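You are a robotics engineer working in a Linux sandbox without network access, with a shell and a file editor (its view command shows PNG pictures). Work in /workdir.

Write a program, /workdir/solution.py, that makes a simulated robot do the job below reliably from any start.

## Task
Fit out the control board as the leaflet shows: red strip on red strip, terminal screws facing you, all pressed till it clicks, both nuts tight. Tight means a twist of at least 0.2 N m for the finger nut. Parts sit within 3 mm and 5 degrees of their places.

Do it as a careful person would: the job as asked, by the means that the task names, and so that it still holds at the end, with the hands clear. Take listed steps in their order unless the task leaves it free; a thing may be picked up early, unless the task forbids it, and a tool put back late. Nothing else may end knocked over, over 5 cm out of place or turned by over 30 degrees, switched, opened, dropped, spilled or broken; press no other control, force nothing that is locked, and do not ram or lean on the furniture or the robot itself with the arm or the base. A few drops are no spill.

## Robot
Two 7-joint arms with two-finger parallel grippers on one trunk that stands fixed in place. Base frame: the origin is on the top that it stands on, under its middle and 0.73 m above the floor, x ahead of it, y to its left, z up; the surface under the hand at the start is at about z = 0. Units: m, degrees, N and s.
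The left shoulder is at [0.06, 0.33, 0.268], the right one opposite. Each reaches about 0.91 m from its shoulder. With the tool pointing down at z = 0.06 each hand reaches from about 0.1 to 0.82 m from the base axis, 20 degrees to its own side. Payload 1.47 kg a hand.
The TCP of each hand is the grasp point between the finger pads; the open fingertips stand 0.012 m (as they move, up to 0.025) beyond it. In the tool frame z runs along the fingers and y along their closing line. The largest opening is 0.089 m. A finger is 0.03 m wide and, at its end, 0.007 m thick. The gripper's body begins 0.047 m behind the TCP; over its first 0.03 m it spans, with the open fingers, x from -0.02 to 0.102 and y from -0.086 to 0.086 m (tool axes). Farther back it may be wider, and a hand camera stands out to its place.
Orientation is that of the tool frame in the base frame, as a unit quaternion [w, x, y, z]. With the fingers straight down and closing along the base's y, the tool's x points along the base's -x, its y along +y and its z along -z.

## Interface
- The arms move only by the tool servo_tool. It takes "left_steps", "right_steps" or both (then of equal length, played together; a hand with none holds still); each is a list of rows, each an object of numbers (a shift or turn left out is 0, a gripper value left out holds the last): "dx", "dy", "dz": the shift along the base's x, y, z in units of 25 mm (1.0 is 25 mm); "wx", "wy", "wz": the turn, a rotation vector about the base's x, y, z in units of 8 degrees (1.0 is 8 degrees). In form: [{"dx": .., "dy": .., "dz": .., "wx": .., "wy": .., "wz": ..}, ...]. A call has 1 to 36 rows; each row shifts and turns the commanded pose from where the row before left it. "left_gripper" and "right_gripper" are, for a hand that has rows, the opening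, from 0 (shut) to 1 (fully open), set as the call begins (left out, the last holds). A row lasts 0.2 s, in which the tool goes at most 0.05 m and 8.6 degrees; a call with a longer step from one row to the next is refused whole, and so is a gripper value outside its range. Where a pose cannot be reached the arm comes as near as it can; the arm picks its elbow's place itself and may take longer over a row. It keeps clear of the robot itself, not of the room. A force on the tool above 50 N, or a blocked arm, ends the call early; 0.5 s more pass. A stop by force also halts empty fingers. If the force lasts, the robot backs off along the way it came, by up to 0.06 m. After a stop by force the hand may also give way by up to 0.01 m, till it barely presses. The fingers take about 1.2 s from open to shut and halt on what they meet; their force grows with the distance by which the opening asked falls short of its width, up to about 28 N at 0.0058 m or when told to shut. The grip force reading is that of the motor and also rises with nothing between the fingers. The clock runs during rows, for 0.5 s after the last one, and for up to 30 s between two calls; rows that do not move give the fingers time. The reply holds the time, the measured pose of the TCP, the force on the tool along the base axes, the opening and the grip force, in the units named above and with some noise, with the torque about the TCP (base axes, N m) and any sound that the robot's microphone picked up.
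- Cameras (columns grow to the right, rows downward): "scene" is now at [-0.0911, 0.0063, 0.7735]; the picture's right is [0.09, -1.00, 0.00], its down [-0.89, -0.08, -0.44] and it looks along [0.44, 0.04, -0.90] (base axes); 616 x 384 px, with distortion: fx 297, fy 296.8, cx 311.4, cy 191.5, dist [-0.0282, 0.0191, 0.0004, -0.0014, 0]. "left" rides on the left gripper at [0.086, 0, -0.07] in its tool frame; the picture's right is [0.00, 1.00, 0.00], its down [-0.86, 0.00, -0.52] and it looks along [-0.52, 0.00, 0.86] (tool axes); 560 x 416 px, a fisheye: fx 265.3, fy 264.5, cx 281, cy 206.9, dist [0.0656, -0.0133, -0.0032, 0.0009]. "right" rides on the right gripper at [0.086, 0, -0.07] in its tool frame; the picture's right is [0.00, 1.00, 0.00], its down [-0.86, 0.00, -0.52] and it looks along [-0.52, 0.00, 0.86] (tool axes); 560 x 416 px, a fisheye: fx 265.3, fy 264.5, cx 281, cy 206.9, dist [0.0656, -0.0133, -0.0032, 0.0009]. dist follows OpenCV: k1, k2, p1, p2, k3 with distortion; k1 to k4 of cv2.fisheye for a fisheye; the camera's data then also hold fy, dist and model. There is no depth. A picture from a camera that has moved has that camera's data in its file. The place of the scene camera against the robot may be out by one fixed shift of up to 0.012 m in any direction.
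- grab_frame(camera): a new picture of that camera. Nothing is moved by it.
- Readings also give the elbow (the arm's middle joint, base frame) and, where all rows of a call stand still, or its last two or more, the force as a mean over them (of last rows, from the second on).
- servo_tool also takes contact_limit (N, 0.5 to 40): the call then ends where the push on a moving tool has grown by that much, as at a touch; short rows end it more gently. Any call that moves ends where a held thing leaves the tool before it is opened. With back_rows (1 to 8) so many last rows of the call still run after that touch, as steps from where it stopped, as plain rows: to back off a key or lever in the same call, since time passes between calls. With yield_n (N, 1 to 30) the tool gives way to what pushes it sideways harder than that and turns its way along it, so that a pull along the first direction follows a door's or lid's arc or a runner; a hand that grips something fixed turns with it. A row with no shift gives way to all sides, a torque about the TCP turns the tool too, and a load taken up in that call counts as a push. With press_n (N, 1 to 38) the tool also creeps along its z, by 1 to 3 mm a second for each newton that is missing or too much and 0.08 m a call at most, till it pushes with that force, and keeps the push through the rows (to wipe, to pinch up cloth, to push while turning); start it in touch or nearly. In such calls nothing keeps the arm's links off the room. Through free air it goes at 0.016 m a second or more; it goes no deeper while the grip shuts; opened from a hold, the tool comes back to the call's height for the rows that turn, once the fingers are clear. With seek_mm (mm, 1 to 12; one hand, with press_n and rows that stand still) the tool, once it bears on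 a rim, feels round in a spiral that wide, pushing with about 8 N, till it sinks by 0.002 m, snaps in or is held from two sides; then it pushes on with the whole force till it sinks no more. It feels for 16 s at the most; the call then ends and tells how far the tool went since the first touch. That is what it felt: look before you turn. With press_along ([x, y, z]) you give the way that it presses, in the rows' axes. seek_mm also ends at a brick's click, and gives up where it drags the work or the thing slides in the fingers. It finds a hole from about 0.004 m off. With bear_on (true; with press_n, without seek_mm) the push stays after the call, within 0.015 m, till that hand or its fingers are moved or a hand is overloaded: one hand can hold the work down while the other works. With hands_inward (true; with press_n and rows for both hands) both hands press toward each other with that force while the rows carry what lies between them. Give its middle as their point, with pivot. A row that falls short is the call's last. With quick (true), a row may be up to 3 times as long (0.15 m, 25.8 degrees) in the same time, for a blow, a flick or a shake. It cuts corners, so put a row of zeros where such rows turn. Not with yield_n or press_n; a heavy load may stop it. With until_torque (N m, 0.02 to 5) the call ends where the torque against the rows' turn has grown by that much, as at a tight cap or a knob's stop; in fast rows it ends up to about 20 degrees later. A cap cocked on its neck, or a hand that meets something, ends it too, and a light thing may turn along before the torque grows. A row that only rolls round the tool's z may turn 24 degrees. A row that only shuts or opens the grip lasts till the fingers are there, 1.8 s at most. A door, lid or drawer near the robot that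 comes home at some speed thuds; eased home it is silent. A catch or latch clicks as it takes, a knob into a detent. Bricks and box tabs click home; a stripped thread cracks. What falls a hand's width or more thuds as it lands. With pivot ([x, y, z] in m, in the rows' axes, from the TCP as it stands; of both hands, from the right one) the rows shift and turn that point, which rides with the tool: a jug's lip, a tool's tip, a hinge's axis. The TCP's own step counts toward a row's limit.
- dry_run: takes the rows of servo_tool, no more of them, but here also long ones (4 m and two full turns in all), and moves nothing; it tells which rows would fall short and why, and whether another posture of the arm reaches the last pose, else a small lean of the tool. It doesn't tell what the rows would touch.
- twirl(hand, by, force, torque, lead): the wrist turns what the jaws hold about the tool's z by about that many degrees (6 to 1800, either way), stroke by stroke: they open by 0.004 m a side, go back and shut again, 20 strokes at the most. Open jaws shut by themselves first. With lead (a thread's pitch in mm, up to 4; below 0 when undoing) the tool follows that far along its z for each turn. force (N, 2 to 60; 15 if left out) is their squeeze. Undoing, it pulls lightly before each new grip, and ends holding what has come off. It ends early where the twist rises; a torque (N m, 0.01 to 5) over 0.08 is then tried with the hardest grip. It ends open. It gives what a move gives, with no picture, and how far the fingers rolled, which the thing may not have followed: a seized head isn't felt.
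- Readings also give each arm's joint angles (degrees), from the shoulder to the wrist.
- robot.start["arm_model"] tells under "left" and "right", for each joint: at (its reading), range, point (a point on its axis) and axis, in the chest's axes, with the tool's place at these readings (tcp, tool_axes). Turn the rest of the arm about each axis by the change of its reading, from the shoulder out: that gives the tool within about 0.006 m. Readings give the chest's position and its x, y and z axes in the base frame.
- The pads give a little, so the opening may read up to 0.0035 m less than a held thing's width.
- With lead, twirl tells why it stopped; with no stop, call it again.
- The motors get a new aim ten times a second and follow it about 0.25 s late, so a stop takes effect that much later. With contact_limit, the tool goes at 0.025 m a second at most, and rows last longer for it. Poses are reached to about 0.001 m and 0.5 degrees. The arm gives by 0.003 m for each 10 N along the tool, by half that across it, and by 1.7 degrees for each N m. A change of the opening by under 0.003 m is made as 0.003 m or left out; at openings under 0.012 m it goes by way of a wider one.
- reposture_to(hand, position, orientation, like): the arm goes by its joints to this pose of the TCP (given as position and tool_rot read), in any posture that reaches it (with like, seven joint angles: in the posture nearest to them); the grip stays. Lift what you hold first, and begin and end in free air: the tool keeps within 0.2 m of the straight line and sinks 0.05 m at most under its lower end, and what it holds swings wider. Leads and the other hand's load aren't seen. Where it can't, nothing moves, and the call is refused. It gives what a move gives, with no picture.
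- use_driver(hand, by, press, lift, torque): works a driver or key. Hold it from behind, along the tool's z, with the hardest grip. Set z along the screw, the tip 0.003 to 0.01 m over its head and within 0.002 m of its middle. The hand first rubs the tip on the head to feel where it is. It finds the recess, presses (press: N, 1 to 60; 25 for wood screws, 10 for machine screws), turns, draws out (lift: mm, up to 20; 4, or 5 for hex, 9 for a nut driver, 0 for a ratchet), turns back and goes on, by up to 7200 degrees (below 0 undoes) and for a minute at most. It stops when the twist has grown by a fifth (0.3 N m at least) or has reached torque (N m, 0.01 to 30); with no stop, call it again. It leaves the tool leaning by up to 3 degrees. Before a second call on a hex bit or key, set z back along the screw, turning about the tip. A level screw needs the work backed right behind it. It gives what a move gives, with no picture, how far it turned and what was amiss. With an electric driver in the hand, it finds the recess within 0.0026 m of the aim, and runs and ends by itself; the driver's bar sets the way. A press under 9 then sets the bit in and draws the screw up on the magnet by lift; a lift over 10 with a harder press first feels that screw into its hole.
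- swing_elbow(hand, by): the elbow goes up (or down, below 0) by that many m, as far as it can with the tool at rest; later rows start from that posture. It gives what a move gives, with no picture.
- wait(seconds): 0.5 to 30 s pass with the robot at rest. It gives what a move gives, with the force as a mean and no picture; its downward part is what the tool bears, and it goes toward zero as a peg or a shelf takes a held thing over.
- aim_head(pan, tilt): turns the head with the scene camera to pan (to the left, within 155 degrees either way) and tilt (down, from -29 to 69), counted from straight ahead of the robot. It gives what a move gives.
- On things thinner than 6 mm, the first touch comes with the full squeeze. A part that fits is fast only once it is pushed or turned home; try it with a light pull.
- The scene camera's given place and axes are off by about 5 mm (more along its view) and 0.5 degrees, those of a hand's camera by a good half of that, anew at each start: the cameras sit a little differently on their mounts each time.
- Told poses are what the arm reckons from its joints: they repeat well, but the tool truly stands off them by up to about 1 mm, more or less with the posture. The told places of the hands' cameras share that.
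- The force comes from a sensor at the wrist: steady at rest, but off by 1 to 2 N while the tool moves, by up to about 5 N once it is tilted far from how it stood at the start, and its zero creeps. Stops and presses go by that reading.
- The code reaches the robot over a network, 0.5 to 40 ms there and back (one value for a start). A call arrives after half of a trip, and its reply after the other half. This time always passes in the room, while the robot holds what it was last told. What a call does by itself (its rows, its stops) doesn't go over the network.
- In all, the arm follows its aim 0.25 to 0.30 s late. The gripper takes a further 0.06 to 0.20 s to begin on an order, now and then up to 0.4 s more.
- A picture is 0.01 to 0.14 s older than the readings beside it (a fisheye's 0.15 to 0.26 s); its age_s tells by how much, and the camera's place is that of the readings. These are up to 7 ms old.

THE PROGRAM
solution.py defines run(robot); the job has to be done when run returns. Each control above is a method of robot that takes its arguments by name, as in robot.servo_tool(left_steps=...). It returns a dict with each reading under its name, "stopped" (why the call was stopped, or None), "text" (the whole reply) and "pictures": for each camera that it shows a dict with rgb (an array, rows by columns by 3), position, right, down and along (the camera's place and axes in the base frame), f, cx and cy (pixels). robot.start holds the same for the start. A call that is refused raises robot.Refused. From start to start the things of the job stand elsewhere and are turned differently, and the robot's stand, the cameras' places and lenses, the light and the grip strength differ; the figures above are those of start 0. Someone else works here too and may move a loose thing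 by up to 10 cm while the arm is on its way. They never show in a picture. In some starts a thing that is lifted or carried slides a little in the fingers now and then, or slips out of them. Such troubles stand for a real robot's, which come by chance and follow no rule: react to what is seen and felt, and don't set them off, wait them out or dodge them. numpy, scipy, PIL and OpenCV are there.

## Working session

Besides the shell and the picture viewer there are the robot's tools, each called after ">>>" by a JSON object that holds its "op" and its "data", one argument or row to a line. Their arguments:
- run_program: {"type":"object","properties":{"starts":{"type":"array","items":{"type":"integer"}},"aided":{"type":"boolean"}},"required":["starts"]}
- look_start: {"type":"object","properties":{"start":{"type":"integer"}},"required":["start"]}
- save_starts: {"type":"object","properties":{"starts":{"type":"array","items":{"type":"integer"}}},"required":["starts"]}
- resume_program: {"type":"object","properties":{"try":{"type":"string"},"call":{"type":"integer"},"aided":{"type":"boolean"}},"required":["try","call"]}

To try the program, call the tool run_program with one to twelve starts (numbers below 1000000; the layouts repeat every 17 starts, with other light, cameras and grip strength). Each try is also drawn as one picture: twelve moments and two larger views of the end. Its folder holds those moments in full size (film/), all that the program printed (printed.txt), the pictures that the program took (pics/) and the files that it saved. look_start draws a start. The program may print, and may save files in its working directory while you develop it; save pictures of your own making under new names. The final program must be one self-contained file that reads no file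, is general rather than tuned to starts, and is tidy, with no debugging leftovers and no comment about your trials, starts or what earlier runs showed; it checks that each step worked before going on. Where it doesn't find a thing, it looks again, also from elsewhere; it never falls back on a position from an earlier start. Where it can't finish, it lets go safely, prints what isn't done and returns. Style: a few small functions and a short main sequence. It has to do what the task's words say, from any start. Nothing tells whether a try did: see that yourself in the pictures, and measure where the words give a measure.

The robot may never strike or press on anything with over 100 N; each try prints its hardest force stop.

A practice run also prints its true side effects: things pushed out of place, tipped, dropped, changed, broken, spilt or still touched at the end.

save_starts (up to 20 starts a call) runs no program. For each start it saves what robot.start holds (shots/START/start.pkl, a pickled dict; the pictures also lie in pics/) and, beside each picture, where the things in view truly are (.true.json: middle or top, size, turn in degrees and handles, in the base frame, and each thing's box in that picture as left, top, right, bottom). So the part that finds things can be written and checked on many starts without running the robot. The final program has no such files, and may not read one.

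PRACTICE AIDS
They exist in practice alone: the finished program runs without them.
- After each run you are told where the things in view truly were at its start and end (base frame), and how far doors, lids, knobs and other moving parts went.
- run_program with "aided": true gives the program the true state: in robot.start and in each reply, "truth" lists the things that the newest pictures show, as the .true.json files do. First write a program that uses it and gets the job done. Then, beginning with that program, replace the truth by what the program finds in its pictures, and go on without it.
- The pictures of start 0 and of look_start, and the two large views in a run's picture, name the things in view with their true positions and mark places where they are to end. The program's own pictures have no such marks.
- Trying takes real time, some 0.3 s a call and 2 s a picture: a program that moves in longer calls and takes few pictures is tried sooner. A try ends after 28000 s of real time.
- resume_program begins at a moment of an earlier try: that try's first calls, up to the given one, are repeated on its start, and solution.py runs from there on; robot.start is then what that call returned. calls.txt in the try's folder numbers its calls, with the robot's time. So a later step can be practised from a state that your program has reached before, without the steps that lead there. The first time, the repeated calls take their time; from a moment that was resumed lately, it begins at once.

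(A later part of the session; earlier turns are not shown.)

```bash
cd /workdir/dev; cat src/c_view.py src/e_bench.py
```

```text
# ---------------------------------------------------------------- colours

WOOD = np.array([190.0, 150.0, 105.0])
PALETTE = {  # in a picture balanced on the wood: colour, least and most light, gloss, spread of the hue
    'wood': (WOOD, 0.3, 1.3, 0.25, 0.036),
    'blue': ((35, 80, 180), 0.15, 1.25, 0.6, 0.075),
    'gold': ((200, 135, 20), 0.2, 1.6, 0.25, 0.07),
    'yellow': ((235, 195, 25), 0.3, 1.3, 0.4, 0.06),
    'orange': ((215, 100, 20), 0.25, 1.25, 0.4, 0.06),
    'red': ((200, 35, 30), 0.12, 1.3, 0.7, 0.07),
    'green': ((62, 165, 78), 0.12, 1.3, 0.4, 0.085),
    'pcb': ((30, 80, 48), 0.3, 1.3, 0.9, 0.07),
    'purple': ((100, 65, 160), 0.25, 1.3, 0.6, 0.07),
    'black': ((45, 43, 41), 0.05, 1.9, 0, 0.07),
    'hole': ((24, 12, 8), 0.05, 2.5, 0, 0.2),
    'pin': ((170, 135, 55), 0.2, 1.8, 0.2, 0.09),
    'grey': ((188, 177, 162), 0.45, 1.2, 0, 0.04),
    'white': ((225, 215, 200), 0.65, 1.25, 0, 0.05),
    'metal': ((160, 153, 143), 0.3, 1.7, 0, 0.06),
}
GLARE = {'pcb': ('grey', 'white')}


@functools.lru_cache(maxsize=None)
def colour_table(material):
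    """For every colour, in steps of four, how unlike the material it is (0 to 1)."""
    colour, least, most, gloss, spread = PALETTE[material]

    def features(rgb):
        level = rgb.max(0) + 25
        return np.float32([(rgb[0] - rgb[1]) / level / spread, (rgb[1] - rgb[2]) / level / spread / 1.2,
                           np.log(level) / 0.2])

    colours = features(np.indices((64, 64, 64)).reshape(3, -1) * 4.0 + 2)
    apart = np.full(64 ** 3, np.inf, np.float32)
    for light, sheen in itertools.product(np.linspace(least ** 0.5, most ** 0.5, 8) ** 2, np.linspace(0, 1, 6)):
        pale = sheen * gloss * min(light, 1.1)
        shade = np.minimum(light * (np.array(colour) * (1 - pale) + max(*colour, 200) * pale), 255)
        apart = np.minimum(apart, ((colours - features(shade[:, None])) ** 2).sum(0) + 2 * sheen ** 2)
    return apart / (apart + 6)


def balance(rgb):
    """Channel gains that give the wood in a picture its usual colour."""
    pixels = rgb[::3, ::3].reshape(-1, 3).astype(float) + 1
    tone = np.log(pixels[:, :2] / pixels[:, 1:])
    usual = np.log(WOOD[:2] / WOOD[1:])
    for spread in (0.2, 0.12, 0.08):
        wooden = (norm(tone - usual, axis=1) < spread) & (pixels[:, 0] > 70)
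        if wooden.sum() < 200:
            return np.ones(3)
        usual = np.median(tone[wooden], 0)
    return WOOD / np.median(pixels[wooden], 0)


# ---------------------------------------------------------------- pictures and model fitting

PALM_ROW, LENS_CIRCLE, LENS_BLUR, EDGE_NOISE = 358, 290, 0.75, 12.0


class View:
    """A picture with its camera (x to the right, y down, z ahead) and the hand that carries it."""

    def __init__(self, picture, camera, tool=None, opening=0.0):
        self.rgb = (picture['rgb'] * balance(picture['rgb'])).astype(np.float32)
        self.camera, self.tool, self.opening = camera, tool, opening
        self.focal = np.array([picture['f'], picture['fy']])
        self.centre = np.array([picture['cx'], picture['cy']])
        self.fisheye, self.dist = picture['model'] == 'fisheye', picture['dist']
        self.framed, fingers = np.zeros((2, *self.rgb.shape[:2]), np.uint8)
        self.framed[2:PALM_ROW if self.fisheye else -2, 2:-2] = 1
        if self.fisheye:
            self.framed &= norm(np.dstack(np.indices(fingers.shape)[::-1]) - self.centre, axis=-1) < LENS_CIRCLE
            for solid in finger_shape(round(opening, 4)).solids:
                outline = self.pixels(carry(tool, solid.points(10 * MM)))
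                cv2.fillConvexPoly(fingers, cv2.convexHull(np.int32(outline + 0.5)), 1)
        self.clear = self.framed & ~grow(fingers, 7 if self.fisheye else 0)

    def pixels(self, points):
        x, y, z = np.moveaxis(carry(inv(self.camera), points), -1, 0)
        aside = np.hypot(x, y) + 1e-9
        ray = np.arctan2(aside, z) if self.fisheye else np.minimum(aside / np.maximum(z, 1e-6), 1.5)
        bent = ray * np.polyval([*self.dist[:4 if self.fisheye else 2][::-1], 1], ray * ray)
        return np.stack([x, y], -1) * (bent / aside)[..., None] * self.focal + self.centre

    def sample(self, points, past_fingers=True):
        """The colours at a grid of points, and where the picture holds them."""
        pixels = self.pixels(points).astype(np.float32)
        held = cv2.remap(self.clear if past_fingers else self.framed, pixels, None, cv2.INTER_NEAREST)
        return cv2.remap(self.rgb, pixels, None, cv2.INTER_CUBIC), held > 0


class Patch:
    """An undistorted square cut from a view round a point, seen square on to an axis or to the line of sight."""

    def __init__(self, view, point, radius, axis=None, pitch=0.0, past_fingers=True):
        self.view, self.point = view, np.asarray(point, float)
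        sight = self.point - view.camera[:3, 3]
        ahead = unit(sight) if axis is None else axis * np.sign(axis @ sight)
        right = unit(np.cross(np.cross(ahead, view.camera[:3, 0]), ahead))
        self.camera = pose(np.c_[right, np.cross(ahead, right), ahead], view.camera[:3, 3])
        self.size = int(2 * radius / max(pitch, norm(sight) / view.focal[0]))
        self.pitch = 2 * radius / self.size
        self.rgb, self.usable = view.sample(self.points(), past_fingers)
        self.shades = np.clip(self.rgb / 4, 0, 63).astype(np.int32) @ np.int32([64 * 64, 64, 1])

    def ticks(self, fine=1):
        """The slopes of the rays through the columns and through the rows."""
        steps = ((np.arange(self.size * fine) + 0.5) / fine - self.size / 2) * self.pitch
        x, y, z = carry(inv(self.camera), self.point)
        return np.float32((x + steps) / z), np.float32((y + steps) / z)

    def points(self):
        rays = np.dstack([*np.meshgrid(*self.ticks()), np.ones((self.size, self.size))])
        return carry(self.camera, rays * carry(inv(self.camera), self.point)[2])

    def unlike(self, material):
        return colour_table(material)[self.shades]

    def unexplained(self, items):
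        """How unlike each pixel is to the (shape, pose) pairs on the bare table, or to the lamps' glare on them."""
        return np.min([self.unlike(look) + ~grow(cover > 0, 2) * np.float32(0.2 if name == 'wood' else 1)
                       for name, cover in self.materials(items).items() for look in (name, *GLARE.get(name, ()))], 0)

    def materials(self, items, fine=1):
        """For each material that (shape, pose) pairs would show, the share of each pixel that it covers."""
        names = np.array(['wood'] + [name for shape, _ in items for name in shape.materials])
        tints = self.render(items, fine)[0]
        return {name: cv2.resize(np.float32(names == name)[tints], (self.size,) * 2, interpolation=cv2.INTER_AREA)
                for name in set(names)}

    def render(self, items, fine=1):
        """The tint (0 for none) and the inverse depth that (shape, pose) pairs give each pixel."""
        columns, rows = self.ticks(fine)
        tints, nearness = np.zeros((len(rows),) * 2, np.int32), np.zeros((len(rows),) * 2, np.float32)
        first = 1
        for shape, placed in items:
            ahead = inv(self.camera) @ placed
            back = inv(ahead)
            for solid, tint in zip(shape.solids, shape.tints):
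                corners = carry(ahead, solid.corners)
                flat = corners[:, :2] / np.maximum(corners[:, 2:], 1e-4)
                (x0, y0), (x1, y1) = flat.min(0), flat.max(0)
                (left, right), (top, bottom) = columns.searchsorted((x0, x1)), rows.searchsorted((y0, y1))
                if left == right or top == bottom:
                    continue
                planes = solid.planes @ back
                front = planes[:, 3] > 0
                a, b, c = (planes[:, :3] / -(planes[:, 3:] + 1e-12)).T.astype(np.float32)[..., None, None]
                meet = (a * columns[left:right] + c) + b * rows[top:bottom, None]
                entries, window = meet[front], np.s_[top:bottom, left:right]
                entry = entries.min(0, initial=1e6)
                seen = (entry >= meet[~front].max(0)) & (entry > nearness[window]) & front.any()
                if seen.any():
                    nearness[window][seen] = entry[seen]
                    tints[window][seen] = first + tint[front][entries[:, seen].argmin(0)]
            first += len(shape.materials)
        return tints, nearness


def blur(image, sigma):
    return cv2.GaussianBlur(image, (0, 0), sigma).reshape(image.shape)


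def grow(mask, pixels):
    return cv2.dilate(mask.astype(np.uint8), np.ones((2 * pixels + 1,) * 2, np.uint8)) > 0


def compare(patch, scenes, sigma):
    """Least-squares terms for the edges of the first scene, and how much of the patch's edges it explains.
    Each further scene is one step of a variable."""
    fine, size = (1 if sigma > 2 else 2 if patch.size > 130 else 3), patch.size

    def band(image, extra):
        soft = blur(image.astype(np.float32) * patch.usable[..., None], math.hypot(sigma, extra))
        return (soft - blur(soft, 2 + 2 * sigma)).reshape(size * size, -1)

    tints = [patch.render(scene, fine)[0] for scene in scenes]
    used, index = np.unique(tints[0], return_inverse=True)
    cell = np.arange(size * fine) // fine
    cover = np.bincount(((cell[:, None] * size + cell) * len(used) + index).ravel(), minlength=size * size * len(used))
    basis, seen = band(cover.reshape(size, size, -1) / fine ** 2, LENS_BLUR), band(patch.rgb, 0)
    clear = np.float32(~grow(~patch.usable, 2)).ravel()
    weight = clear
    for _ in range(2):
        solve = np.linalg.solve(basis.T @ (basis * weight[:, None]) + 0.01 * np.eye(len(used)), basis.T * weight)
        colours = solve @ seen
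        error = seen - basis @ colours
        misfit = (error ** 2).sum(1) / EDGE_NOISE ** 2
        weight = clear / (1 + misfit)
    palette = np.tile(np.median(colours, 0), (max(t.max() for t in tints) + 1, 1)).astype(np.float32)
    palette[used] = colours
    drawn = [band(cv2.resize(palette[t], (size, size), interpolation=cv2.INTER_AREA), LENS_BLUR) for t in tints]
    slopes = np.array([image - drawn[0] for image in drawn[1:]]).reshape(-1, size * size, 3)
    slopes = (slopes - basis @ (solve @ slopes)).reshape(-1, size * size * 3)
    weighted = slopes * np.repeat(weight, 3) / (EDGE_NOISE * 4 * sigma) ** 2
    gain = (clear * (np.log1p((seen ** 2).sum(1) / EDGE_NOISE ** 2) - np.log1p(misfit))).sum()
    return weighted @ slopes.T, weighted @ error.ravel(), gain


def fit(patches, scene, steps, leeway, sigmas):
    """Variables, starting from zero, at which scene(variables, view) matches the edges in the patches."""
    steps, values = np.asarray(steps, float), np.zeros(len(steps))
    for sigma in sigmas:
        for _ in range(5):
            steps = -steps
            moves = np.diag(steps * sigma)
            terms = [compare(patch, [scene(values + move, patch.view) for move in (0 * steps, *moves)], sigma)
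                     for patch in patches]
            curvature, slope, _ = (sum(term) for term in zip(*terms))
            prior = moves / leeway
            update = 1.3 * np.linalg.solve(curvature + prior @ prior, slope - prior @ (values / leeway))
            values = values + moves @ update
            if np.abs(update).max() < 0.4:
                break
    return values


def refine(patches, items, pivot, leeway, sigmas=(2.1, 1.2, 0.7), fixed=()):
    """The motion that brings (shape, pose) pairs onto their edges; leeway (mm, degrees) is in the pivot's frame."""
    free = np.flatnonzero(leeway)
    step = min(patch.pitch for patch in patches) / MM * 0.7
    steps = np.repeat([step, math.degrees(step * MM / min(items[0][0].radius, patches[0].size * step * MM))], 3)

    def motion(values):
        return pivot @ nudge(np.bincount(free, values, 6)) @ inv(pivot)

    def scene(values, _):
        return [(shape, motion(values) @ placed) for shape, placed in items] + list(fixed)

    return motion(fit(patches, scene, steps[free], np.array(leeway, float)[free], sigmas))


Sighting = collections.namedtuple('Sighting', 'score match pose')


def best(sightings):
    return max(sightings, key=lambda sighting: sighting.score, default=Sighting(0, 0, pose()))


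def search(patch, shape, poses, background=(), slide=0.0):
    """Slides each pose over the patch by colour, and gives a sighting for each: the score is the area (mm2) that
    the shape explains better than the background, the match how well it and its surroundings look."""
    plain, room = patch.unexplained(background), patch.size // 4
    costs = {name: patch.unlike(name) for name in set(shape.materials)}
    merits = {name: plain - cost for name, cost in costs.items()}
    costs['rim'] = 2 * np.maximum(plain - 0.4, 0)
    merits['rim'] = -costs['rim'] / 2
    costs, merits = ({name: np.pad(np.float32(image * patch.usable), room) for name, image in images.items()}
                     for images in (costs, merits))
    usable = np.pad(patch.usable, room)
    for placed in poses:
        covers = patch.materials([(shape, placed)], 2)
        body = covers.pop('wood') < 1
        if not body.any():
            yield Sighting(0, 0, placed)
            continue
        covers['rim'] = np.float32(grow(body, 1 + round(3 * MM / patch.pitch)) & ~grow(body, 1))
        left, top, width, height = cv2.boundingRect(np.uint8(covers['rim'] + body))
        covers = {name: cover[top:top + height, left:left + width] for name, cover in covers.items() if cover.any()}
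        scores = sum(cv2.matchTemplate(merits[name], cover, cv2.TM_CCORR) for name, cover in covers.items())
        moves = (np.indices(scores.shape)[::-1].transpose(1, 2, 0) - [left + room, top + room]) * patch.pitch
        row, column = np.unravel_index(np.argmax(scores - 1e9 * (norm(moves, axis=-1) > slide + 1e-6)), scores.shape)
        window = np.s_[row:row + height, column:column + width]
        area = sum((cover * usable[window]).sum() for name, cover in covers.items() if name != 'rim')
        wrong = sum((cover * costs[name][window]).sum() for name, cover in covers.items())
        yield Sighting(scores[row, column] * (patch.pitch / MM) ** 2, (area - wrong) / (area + 1),
                       shift(*patch.camera[:3, :2] @ moves[row, column]) @ placed)


# ---------------------------------------------------------------- getting to know the table

WORK_AREA = (0.398, 0.52)  # how far from the board's middle the table and its free part reach
SURVEY = [(0.30, -0.10, 10, 28), (0.33, -0.40, 0, 18), (0.22, -0.09, 115, 15), (0.24, -0.52, -110, 15),
          (0.33, -0.22, -75, 10)]  # x, y, camera side and pitch of the right hand; the left one mirrors them


class Bench:
    """The two arms and what is known of the table."""

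    def __init__(self, robot):
        self.link, self.terrain = Link(robot), Terrain()
        self.arms = left, right = [Arm(self.link, side, self.terrain) for side in ('left', 'right')]
        left.other, right.other = right, left
        self.board = None
        self.fitted = []   # (shape, pose in the board's frame) of the board and of what has been fitted
        self.scenery = []  # (shape, pose) of other things that are known
        self.views = []    # the latest pictures of the whole table
        self.visited = []  # points at which these pictures are out of date, or have been followed up
        self.parts = []    # loose parts that have been seen from close by
        self.misses = []   # tool poses at which something has gone wrong
        self.chance = np.random.default_rng(0)

    @property
    def assembly(self):
        return [(shape, self.board @ placed) for shape, placed in self.fitted]

    @property
    def fixed(self):
        return self.assembly + self.scenery

    def redraw(self):
        self.terrain.set_known(self.fixed)

    def is_over_board(self, point, margin=0.0):
        return (np.abs(carry(inv(self.board), point)[:2]) < BOARD.corners.max(0)[:2] + margin).all()

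    def scene_view(self):
        return View(*self.link.picture('scene'))

    def misgivings(self, tool):
        """A cost for tool poses near those at which something has gone wrong."""
        return sum(6 / (1 + (offset(tool, miss) ** 2).sum() / 200) for miss in self.misses)

    def setbacks(self, point):
        """How often something has gone wrong near a point."""
        return sum(not is_apart(point, [miss[:3, 3]], 0.03) for miss in self.misses)

    @contextlib.contextmanager
    def attempting(self, tool):
        """Remembers a tool pose at which something goes wrong, so that the next one chosen is a different one."""
        try:
            yield
        except Trouble:
            self.misses.append(tool)
            raise


def unfold(bench):
    """Lifts both hands over everything on the table and parks them at the sides."""
    for arm in bench.arms:
        x, y, z = arm.tool[:3, 3]
        arm.glide(shift(z=max(0.34 - z, 0)) @ arm.tool, settle=0)
    for arm in sorted(bench.arms, key=lambda arm: arm.sign * arm.tool[1, 3]):
        arm.travel(arm.home, settle=0)


def spot_board(bench):
    for pan, tilt in ((0, 60), (12, 50), (-12, 50)):
        bench.link.call('aim_head', pan=pan, tilt=tilt)
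        view = bench.scene_view()
        middle = np.array([0.32, 0, 0.01])
        poses = [shift(*middle[:2]) @ turn(Z, yaw) for yaw in range(-32, 33, 8)]
        _, match, placed = best(search(Patch(view, middle, 0.36, Z, 0.003), BOARD, poses, slide=0.3))
        if match > 0.4:
            return refine([Patch(view, placed[:3, 3], 0.15)], [(BOARD, placed)], placed, (20, 20, 0, 0, 0, 10)) @ placed
    raise Trouble('the board is nowhere to be seen')


def survey(bench, stray=0.0):
    """Pictures of the whole table from above; the viewpoints stray from the usual ones by some share."""
    bench.views, bench.visited, bench.parts = [], [], []
    for arm in bench.arms:
        arm.other.park()
        for viewpoint in SURVEY:
            x, y, side, pitch = viewpoint + stray * bench.chance.uniform(-1, 1, 4) * (0.05, 0.06, 40, 12)
            with contextlib.suppress(Trouble):
                arm.travel(pointing_down((x, y * arm.sign, 0.25 - 0.05 * stray), side * arm.sign, pitch))
                bench.views.append(arm.look())


def board_views(bench, arm):
    """Pictures of the board from all round."""
    arm.other.park()
    views = []
    for side in np.array([120, 60, 0, -60, -120]) * arm.sign + bearing(bench.board[:3, 3] - arm.shoulder):
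        for height in (0.11, 0.15, 0.2):
            goal = pointing_down(bench.board[:3, 3] + height * Z, side) @ shift(-0.05)
            if arm.strain(goal) < 10:
                with contextlib.suppress(Trouble):
                    arm.travel(goal, settle=3)
                    views.append(arm.look())
                    break
    if len(views) < 2:
        raise Trouble(f'the {arm.side} hand cannot look at the board')
    return views


def calibrate(views, board):
    """The hand camera's true place on the tool, and the board's pose, from pictures of the board."""
    spotted = [best(search(Patch(view, board[:3, 3], 0.14, Z, 0.0015), BOARD, [board], slide=0.03)).pose for view in views]
    board = pose(board[:3, :3], np.median(spotted, 0)[:3, 3])

    def placed(values):
        return board @ nudge([values[0], values[1], 0, 0, 0, values[2]])

    def scene(values, view):
        return [(BOARD, view.tool @ inv(nudge(values[3:])) @ inv(view.tool) @ placed(values))]

    values = fit([Patch(view, carry(board, 0.015 * Z), 0.115, pitch=0.0009) for view in views], scene,
                 (0.5, 0.5, 0.4, 0.5, 0.5, 0.8, 0.3, 0.3, 0.3), np.array([10, 10, 5, 3, 3, 3, 1, 1, 1]), (2.1, 1.2, 0.7))
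    return nudge(values[3:]) @ CAMERA_MOUNT, placed(values)


def overview(view):
    """The table as one picture shows it, seen from above, without what is only glimpsed at a low angle."""
    x, y, height = view.camera[:3, 3]
    patch = Patch(view, (x, y, 0.004), 1.5 * height, Z, max(height / 170, MM))
    patch.usable &= norm(patch.points()[..., :2] - (x, y), axis=-1) < 1.6 * height
    return patch


def least_over(terrain, patches, images):
    """For each cell of the terrain, the least value that any of the patches has there (2 where none sees it)."""
    least = np.full(terrain.CELLS, 2, np.float32)
    for patch, image in zip(patches, images):
        corners = (patch.points()[(0, 0, -1), (0, -1, 0), :2] - terrain.CORNER)[:, ::-1] / MM
        warp = cv2.getAffineTransform(np.float32([(0, 0), (1, 0), (0, 1)]) * (patch.size - 1), np.float32(corners))
        least = np.minimum(least, cv2.warpAffine(np.where(patch.usable, image, np.float32(2)), warp,
                                                 terrain.CELLS[::-1], flags=cv2.INTER_NEAREST, borderValue=2))
    return least


def map_strange(bench):
    """Enters whatever is large and not wood, such as the leaflets, in the terrain."""
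    terrain, patches = bench.terrain, [overview(view) for view in bench.views]
    evidence = [blur(patch.unlike('wood') - np.minimum(np.minimum(patch.unlike('metal'), patch.unlike('black')), 0.5), 2)
                for patch in patches]
    covered = (least_over(terrain, patches, evidence) > 0) & ~grow(terrain.known > 0, 6)
    covered[:terrain.cells(0.2 * X)[0]] = False
    covered = ~grow(~grow(covered, 2), 2)
    large = np.uint8(covered & grow(~grow(~covered, 30), 38))
    terrain.set_strange(cv2.morphologyEx(large, cv2.MORPH_CLOSE, np.ones((81, 1), np.uint8)) > 0,
                        bench.board[0, 3] + WORK_AREA[0])


def map_loose(bench, views, besides=()):
    """Notes where the pictures show loose things, other than the given (shape, pose) pairs."""
    patches = [overview(view) for view in views]
    least = least_over(bench.terrain, patches, [blur(patch.unexplained([*bench.fixed, *besides]), 1) for patch in patches])
    bench.terrain.loose = np.where(least < 2, grow((least > 0.4) & (least < 2), 1), bench.terrain.loose)


def patches_at(views, point, radius, count, axis=None, pitch=0.0):
    """Patches round a point from the nearest few of the views that show it whole."""
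    views = sorted(views, key=lambda view: norm((view.camera[:3, 3] - point) * (1.6, 1.6, 1)))
    shown = (view for view in views if view.sample(point + np.mgrid[-1:2, -1:2, :1].T[0] * radius / 3)[1].all())
    return [Patch(view, point, radius, axis, pitch) for view in itertools.islice(shown, count)]


def find_tray(bench):
    near = carry(bench.board, (0, -0.2, 0))
    patches = patches_at(bench.views, near, 0.2, 3, Z, 0.002)
    poses = [pose(bench.board[:3, :3], near) @ turn(Z, yaw) for yaw in range(-30, 31, 6)]
    _, match, placed = best(best(search(patch, TRAY, poses, bench.fixed, 0.12)) for patch in patches)
    if match > 0.5:
        patches = patches_at(bench.views, placed[:3, 3], 0.09, 3)
        bench.scenery = [(TRAY, refine(patches, [(TRAY, placed)], placed, (10, 10, 0, 0, 0, 10)) @ placed)]
        bench.redraw()


def prepare(bench):
    """Finds the board, calibrates both hand cameras on it and maps the table."""
    terrain = bench.terrain
    terrain.set_strange(terrain.beyond(0.39))
    unfold(bench)
    bench.board, bench.fitted = spot_board(bench), [(BOARD, pose())]
    terrain.set_strange(terrain.beyond(bench.board[0, 3] + 0.14), bench.board[0, 3] + WORK_AREA[0])
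    bench.redraw()
    for arm in bench.arms:
        arm.eye, bench.board = calibrate(board_views(bench, arm), bench.board)
    bench.redraw()
    survey(bench)
    find_tray(bench)
    map_strange(bench)
    map_loose(bench, bench.views)
```

```bash
cd /workdir/dev; cat src/d_arm.py
```

```text
# ---------------------------------------------------------------- what stands on the table

class Trouble(Exception):
    """A step didn't work out; the message says how."""


class Terrain:
    """Height maps of the known and of the strange things, and a map of where loose things lie, in cells of 1 mm."""
    CORNER, CELLS = np.array([-0.15, -0.85]), (1000, 1700)
    LOOSE_HEIGHT, TALLEST, SLOPE = 0.028, 0.29, 3.2

    def __init__(self):
        self.strange = np.zeros(self.CELLS, np.float32)
        self.loose = np.zeros(self.CELLS, bool)
        self.robot = self.layer([(ROBOT_BASE, pose())])
        self.set_known([])

    def cells(self, points):
        return tuple(np.clip(np.rint((points[..., axis] - self.CORNER[axis]) / MM).astype(int), 0, size - 1)
                     for axis, size in enumerate(self.CELLS))

    def beyond(self, x):
        return np.indices(self.CELLS, np.int16)[0] > (x - self.CORNER[0]) / MM

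    def layer(self, items):
        """The height map of (shape, pose) pairs."""
        heights = np.zeros(self.CELLS, np.float32)
        solids = (carry(placed, solid.corners) for shape, placed in items for solid in shape.solids)
        for corners in sorted(solids, key=lambda corners: corners[:, 2].max()):
            outline = cv2.convexHull(np.int32(self.cells(corners)[::-1]).T.copy())
            cv2.fillConvexPoly(heights, outline, float(corners[:, 2].max()))
        return heights

    def set_known(self, items):
        self.ground = self.layer(items)
        self.known = np.maximum(self.robot, self.ground)
        self.update()

    def set_strange(self, covered, wall=1.0):
        """Takes what covers these cells to rise as steeply as a standing leaflet; a wall stands beyond some x."""
        rows = np.arange(self.CELLS[0], dtype=np.float32)[:, None]
        behind = cv2.dilate(rows - np.maximum.accumulate(rows * ~covered), np.ones((1, 25), np.uint8)) * MM
        self.strange = np.minimum(behind * self.SLOPE + 0.015, self.TALLEST) * covered + self.beyond(wall)
        self.update()

    def update(self):
        self.heights = np.maximum(self.known, self.strange)
        self.grown = {margin: cv2.dilate(self.heights, cv2.getStructuringElement(cv2.MORPH_ELLIPSE, (2 * margin + 1,) * 2))
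                      for margin in (2, 9)}

    def clearance(self, points, margin=9):
        """The least height of the points over what stands within a margin (2 or 9 mm) of them."""
        return (points[..., 2] - self.grown[margin][self.cells(points)]).min(-1)

    def room(self):
        """For each cell, how far the bare table reaches round it."""
        return cv2.distanceTransform(np.uint8(~self.loose & (self.heights == 0)), cv2.DIST_L2, 3) * MM

    def may_bear(self, point):
        """Whether a loose part could lie at a point."""
        return self.robot[self.cells(point)] < 0.1 and self.strange[self.cells(point)] < 0.04

    def crowding(self, points):
        """How many of the points may be inside loose things."""
        return np.count_nonzero(self.loose[self.cells(points)] & (points[:, 2] < self.LOOSE_HEIGHT))


# ---------------------------------------------------------------- the arms

LINKS = [(0, 0, 0), (0, 0, 0.293), (0.0525, 0, 0), (-0.0775, 0, 0.3425), (0, 0, 0), (-0.076, 0, 0), (0, 0, 0.247)]
EASY_LOW, EASY_HIGH = np.array([-130, -75, -1, 50, -110, 15, -168]), np.array([130, 85, 1, 176, 110, 135, 168])


class Link:
    """The robot's controls, with the latest readings."""

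    def __init__(self, robot):
        self.robot, self.readings = robot, robot.start
        self.clicked = False  # set when the microphone picks up a click

    def call(self, control, **arguments):
        try:
            self.readings = getattr(self.robot, control)(**arguments)
        except self.robot.Refused as refusal:
            raise Trouble(f'{control} was refused: {refusal}') from refusal
        self.clicked |= any(line.startswith('heard') and ('snap' in line or 'click' in line)
                           for line in self.readings['text'].splitlines())
        return self.readings

    def picture(self, camera):
        picture = self.robot.grab_frame(camera=camera)['pictures'][camera]
        axes = Rotation.from_matrix(np.c_[picture['right'], picture['down'], picture['along']]).as_matrix()
        return picture, pose(axes, picture['position'])


class Arm:
    def __init__(self, link, side, terrain):
        self.link, self.side, self.terrain = link, side, terrain
        self.sign = 1 if side == 'right' else -1
        self.shoulder = np.array([0.06, -0.33 * self.sign, 0.268])
        self.home = pointing_down((0.27, -0.58 * self.sign, 0.33), -50 * self.sign)
        self.parked = self.posture(self.home)
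        self.eye = CAMERA_MOUNT  # the camera's pose in the tool frame
        self.aim = self.tool  # the pose last commanded
        self.other, self.busy = None, False
        self.load = None  # the kind of part in the fingers and its pose in the tool frame
        self.lying = None  # a pose in which that part can be put down

    def reading(self, name):
        return np.array(self.link.readings[f'{self.side}_{name}'], float)

    @property
    def tool(self):
        return pose(Rotation.from_quat(np.roll(self.reading('tool_rot'), -1)).as_matrix(), self.reading('position'))

    @property
    def joints(self):
        return self.reading('joint angles')

    @property
    def opening(self):
        return float(self.reading('opening'))

    @property
    def fingers(self):
        return finger_shape(round(self.opening, 4)), self.tool

    @property
    def held(self):
        kind, grip = self.load
        return Part(kind, self.tool @ grip)

    def check_load(self):
        if self.opening < 2 * MM:
            raise Trouble(f'the {self.load[0].name} has left the {self.side} hand')

    def look(self):
        picture, camera = self.link.picture(self.side)
        tool = pose((camera @ inv(CAMERA_MOUNT))[:3, :3], self.reading('position'))
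        return View(picture, tool @ self.eye, tool, self.opening)

    # --- kinematics

    def chain(self, joints):
        """The tool's pose and the places of the joints."""
        frame, places = shift(*self.shoulder), []
        for number, (angle, link) in enumerate(zip(joints, LINKS)):
            frame = frame @ turn(Y if number % 2 else Z * self.sign, angle) @ shift(*link)
            places.append(frame[:3, 3])
        return frame @ HALF_TURN, places

    def posture(self, tool):
        """The elbow-up joint angles for a tool pose, or None where they would be awkward."""
        along = tool[:3, 2]
        wrist = tool[:3, 3] - 0.247 * along - self.shoulder
        upper, lower = math.hypot(0.293, 0.0525), math.hypot(0.3425, 0.0775)
        forearm = unit(wrist)
        for _ in range(30):
            aside = unit(forearm - along * (forearm @ along))
            target = wrist - 0.076 * aside
            span = min(max(norm(target), 0.1), upper + lower - 0.005)
            swing = math.atan2(target[1], target[0])
            lift = (math.acos(target[2] / norm(target)) - math.atan2(0.0525, 0.293)
                    - math.acos((upper ** 2 + span ** 2 - lower ** 2) / (2 * upper * span)))
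            bend = (math.pi + math.atan2(0.0525, 0.293) + math.atan2(0.0775, 0.3425)
                    - math.acos((upper ** 2 + lower ** 2 - span ** 2) / (2 * upper * lower)))
            before, slope = forearm, lift + bend
            forearm = np.array([math.sin(slope) * math.cos(swing), math.sin(slope) * math.sin(swing), math.cos(slope)])
            if norm(forearm - before) < 1e-3:
                break
        hinge, wrist_hinge = np.array([-math.sin(swing), math.cos(swing), 0]), np.cross(forearm, along)
        roll = math.atan2(np.cross(hinge, wrist_hinge) @ forearm, hinge @ wrist_hinge)
        spin = math.atan2(np.cross(aside, tool[:3, 0]) @ along, aside @ tool[:3, 0])
        joints = np.degrees([swing * self.sign, lift, 0, bend, roll * self.sign,
                             math.acos(np.clip(forearm @ along, -1, 1)), spin * self.sign])
        reached = norm(forearm - before) < 1e-3 and span == norm(target)
        return joints if reached and (joints >= EASY_LOW).all() and (joints <= EASY_HIGH).all() else None

    def strain(self, tool):
        """How awkward it is to hold the palm and the links at a pose; infinite where that can't be done."""
        joints = self.posture(tool)
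        if (joints is None or self.terrain.clearance(self.bulk(joints)) < 0.004
                or self.gap_to(joints, self.other.parked) < 0.005 or self.room(joints) < -0.012):
            return math.inf
        return self.awkwardness(joints)

    def awkwardness(self, joints):
        """Grows toward the joints' limits, across the robot's front and near the arms' bases."""
        return ((((2 * joints - EASY_LOW - EASY_HIGH) / (EASY_HIGH - EASY_LOW)) ** 4).sum() * 1.3
                + max(joints[0] - 55, 0) / 15 + 600 * max(0.012 - self.room(joints), 0))

    def effort(self, joints):
        """How awkward a posture is, and how far from the present one."""
        return self.awkwardness(joints) + min(np.abs(joints - self.joints).max() / 60, 1)

    def room(self, joints, opening=0.02):
        """How much more than the room that it needs the hand has beside the arms' bases and shoulders."""
        points = carry(self.chain(joints)[0], np.vstack([PALM_POINTS, finger_points(round(opening, 3))[::7]]))
        spare = []
        for arm, swing, needs in ((self, joints[0], (0.075, 0.08)), (self.other, self.other.parked[0], (0.082, 0.095))):
            hinge, top = turn(Z, swing * arm.sign)[:3, 1] * 0.05, arm.shoulder
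            spare += [distance_to(points, top * (1, 1, 0) + 0.012 * X, top) - needs[0],
                      distance_to(points, top - hinge, top + hinge) - needs[1]]
        return min(spare)

    def balls(self, joints):
        """Balls (x, y, z, radius) that enclose the links and the hand."""
        tool, places = self.chain(joints)
        line = [self.shoulder * [1, 1, 0.3], self.shoulder, places[2], places[3], places[5], carry(tool, -0.12 * Z)]
        links = np.vstack([np.linspace(a, b, 4, endpoint=False) for a, b in zip(line, line[1:])])
        hand = carry(tool, [(0, -0.035, -0.09), (0, 0.035, -0.09), (0.075, 0, -0.08), (0, -0.03, -0.035),
                            (0, 0.03, -0.035), (0, 0, 0.012)])
        return np.vstack([np.c_[links, np.repeat([0.06, 0.075, 0.065, 0.055, 0.05], 4)],
                          np.c_[hand, [0.05, 0.05, 0.04, 0.03, 0.03, 0.03]]])

    def bulk(self, joints):
        """Points on the palm, the wrist and the forearm."""
        balls = self.balls(joints)[10:20]
        balls = balls[norm((balls[:, :3] - self.shoulder)[:, :2], axis=1) > 0.14]
        shell = unit(np.array([step for step in itertools.product((-1, 0, 1), (-1, 0, 1), (-1, 0)) if any(step)], float))
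        return np.vstack([carry(self.chain(joints)[0], PALM_POINTS),
                          (balls[:, None, :3] + balls[:, None, 3:] * shell).reshape(-1, 3)])

    def gap_to(self, joints, other_joints):
        mine, theirs = self.balls(joints), self.other.balls(other_joints)
        return (norm(mine[:, None, :3] - theirs[:, :3], axis=-1) - mine[:, 3:] - theirs[:, 3]).min()

    def can_pass(self, joints):
        """Whether the arm, with its fingers and load, stays well clear of the table's things in this posture."""
        tool = self.chain(joints)[0]
        points = carry(tool, finger_points(round(self.opening, 3))[::3])
        if self.load:
            kind, grip = self.load
            points = np.vstack([points, carry(tool @ grip, kind.points[::7])])
        bulk = self.bulk(joints)
        return (min(points[:, 2].min(), bulk[:, 2].min()) > Terrain.LOOSE_HEIGHT + 0.005
                and self.terrain.clearance(points) > 0.008 and self.terrain.clearance(bulk) > 0.004)

    # --- motion

    def servo(self, rows, opening=None, **options):
        if opening is not None:
            options[f'{self.side}_gripper'] = float(np.clip(opening / FULL_OPENING, 0, 1))
        return self.link.call('servo_tool', **{f'{self.side}_steps': rows}, **options)

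    def move(self, goal, step, settle=0, **options):
        """Plays a straight line from the commanded pose, which the tool follows only to within a millimetre."""
        move = goal[:3, 3] - self.aim[:3, 3]
        spin = self.aim[:3, :3] @ offset(self.aim, goal)[3:]
        count = min(math.ceil(max(norm(move) / step, norm(spin) / 7, 1)), 32)
        row = dict(zip(('dx', 'dy', 'dz', 'wx', 'wy', 'wz'), np.r_[move / 0.025, spin / 8] / count))
        stopped = self.servo([row] * count + [{}] * settle, **options)['stopped']
        self.aim = goal if not stopped and is_near(self.tool, goal, 1.8) else self.tool
        return stopped

    def glide(self, goal, settle=2, step=0.03, **options):
        """A straight move through free air."""
        stopped = self.move(goal, step, settle, **options)
        if not stopped and not is_near(self.tool, goal, 1.8):
            stopped = self.move(goal, step, settle)
        if stopped or not is_near(self.tool, goal, 5):
            raise Trouble(f'the {self.side} hand fell short: {stopped or "out of reach"}')

    def feel_to(self, goal, limit=4.0, step=0.004):
        """A slow straight move that ends at a touch; tells how far (m) it stayed short."""
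        self.move(goal, step, 1, contact_limit=limit)
        return norm(self.tool[:3, 3] - goal[:3, 3])

    def press(self, force, rows=6):
        """Pushes along the fingers and gives way to the sides."""
        self.servo([{}] * rows, press_n=force, yield_n=1)
        self.aim = self.tool

    def twirl(self, **options):
        reply = self.link.call('twirl', hand=self.side, **options)
        self.aim = self.tool
        return reply

    def set_opening(self, opening):
        self.servo([{}], opening)

    def route(self, start, joints, goal, margin, ceiling):
        """The lowest clear way: straight up, across by the joints, straight down. Gives the two corners."""
        def between(one, other):
            return np.linspace(one, other, 2 + int(np.abs(other - one).max() / 4))

        def gaps(posture):
            return np.array([self.gap_to(posture, self.other.joints), 3 * self.room(posture, self.opening)])

        end = self.posture(goal)
        if end is None or gaps(end)[0] < 0:
            return None
        least_gaps = np.minimum(np.minimum(gaps(joints), gaps(end)) - 3 * MM, margin)
        levels = min(start[2, 3], goal[2, 3]) + np.array([0, 0.015, 0.03, 0.05, 0.08, 0.12, 0.18, 0.25, 0.32])
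        for level in np.unique(np.minimum(levels, ceiling)):
            up, over = (shift(z=max(level - corner[2, 3], 0)) @ corner for corner in (start, goal))
            first, last = joints if level <= start[2, 3] else self.posture(up), self.posture(over)
            if first is not None and last is not None and all(map(self.can_pass, between(first, last))) and all(
                    (gaps(passing) > least_gaps).all()
                    for leg in ((joints, first), (first, last), (last, end)) for passing in between(*leg)):
                return up, over
        return None

    def stops(self, goal, ceiling):
        """Poses at which a journey may be broken: beside its straight way, or else high in front of the shoulder."""
        if ceiling == math.inf:
            return [pointing_down(self.shoulder + (0.27, aside * self.sign, 0.06), 0) for aside in (0, 0.15, -0.15)]
        passing = [self.chain(self.joints + share * (self.posture(goal) - self.joints))[0] for share in (0.5, 0.2, 0.8)]
        stops = [shift(x, y, ceiling - tool[2, 3]) @ tool
                 for x, y in ((0, 0), (-0.06, 0), (0, 0.08), (0, -0.08), (0.06, 0), (-0.12, 0)) for tool in passing]
        return [stop for stop in stops if self.posture(stop) is not None and self.can_pass(self.posture(stop))]

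    def routes(self, goal):
        """Ways to a pose, the direct one if there is one, else over a stop. A load is kept as low as it can be."""
        if self.posture(goal) is None:
            return None
        low = [(0.03, max(self.tool[2, 3], goal[2, 3]) + rise) for rise in (0.035, 0.085) if self.load]
        for limits in (*low, (0.04, math.inf), (0, math.inf)):
            direct = self.route(self.tool, self.joints, goal, *limits)
            if direct:
                return [(*direct, goal)]
            for stop in self.stops(goal, limits[1]):
                there = self.route(self.tool, self.joints, stop, *limits)
                onward = there and self.route(stop, self.posture(stop), goal, *limits)
                if onward:
                    return [(*there, stop), (*onward, goal)]
        return None

    def travel(self, goal, settle=2):
        """Goes to a pose in free air, round whatever is in the way; the other hand makes room if it may."""
        ways = self.routes(goal)
        if not self.other.busy and (not ways or self.gap_to(self.posture(goal), self.other.joints) < 0.06):
            with self.keeping_still(), contextlib.suppress(Trouble):
                self.other.park()
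            ways = self.routes(goal)
        if not ways:
            raise Trouble(f'the {self.side} hand finds no clear way')
        for up, over, end in ways:
            if up[2, 3] > self.tool[2, 3] + MM:
                self.glide(up, settle=0)
            if np.abs(self.posture(over) - self.joints).max() > 12:
                self.swing_to(over, self.posture(over))
            elif over[2, 3] > end[2, 3] + MM:
                self.glide(over, settle=0)
            if end is not goal and over[2, 3] > end[2, 3] + MM:
                self.glide(end, settle=0)
        if settle or not is_near(self.tool, goal, 2):
            self.glide(goal, settle)

    def swing_to(self, goal, joints):
        """Goes by the joints, in legs that keep near a straight line; in short straight lines where that is refused."""
        path = np.linspace(self.joints, joints, 2 + int(np.abs(joints - self.joints).max() / 8))
        poses = np.array([self.chain(posture)[0] for posture in path])
        places, middle = poses[:, :3, 3], len(path) // 2
        if (norm(places - np.linspace(*places[[0, -1]], len(path)), axis=1).max() > 0.18
                or places[:, 2].min() < places[[0, -1], 2].min() - 0.04):
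            self.swing_to(poses[middle], path[middle])
            return self.swing_to(goal, joints)
        try:
            stopped = self.link.call('reposture_to', hand=self.side, position=goal[:3, 3].tolist(), like=joints.tolist(),
                                     orientation=np.roll(Rotation.from_matrix(goal[:3, :3]).as_quat(), 1).tolist())['stopped']
        except Trouble:
            for stop in (*poses[1:-1], goal):
                if self.move(stop, 0.03) or not is_near(self.tool, stop, 5):
                    self.break_free()
                    raise
        else:
            self.aim = self.tool if stopped else goal
            if stopped:
                raise Trouble(f'the {self.side} hand was stopped: {stopped}')

    def break_free(self):
        """Feels its way a little toward the free air over the middle of the table, and off the arms' bases."""
        place = self.aim[:3, 3]
        away = min(((place - arm.shoulder) * (1, 1, 0) for arm in (self, self.other)), key=norm)
        way = unit((0.3, 0, 0.3) - place) + (norm(away) < 0.2) * (unit(away) + 0.5 * Z)
        self.feel_to(shift(*0.07 * unit(way)) @ self.aim, step=0.005)

    def park(self):
        if not is_near(self.tool, self.home, 10):
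            self.travel(self.home, settle=0)

    @contextlib.contextmanager
    def keeping_still(self):
        """Keeps the other hand from sending this one out of its way."""
        before, self.busy = self.busy, True
        try:
            yield
        finally:
            self.busy = before

    @contextlib.contextmanager
    def retreating(self, refuge, opening):
        """Takes the hand back to a pose in free air should a step at close quarters go wrong."""
        try:
            yield
        except Trouble:
            if not self.load:
                self.set_opening(max(opening, self.opening + 0.004))
            self.move(refuge, 0.004, 2)
            raise
```

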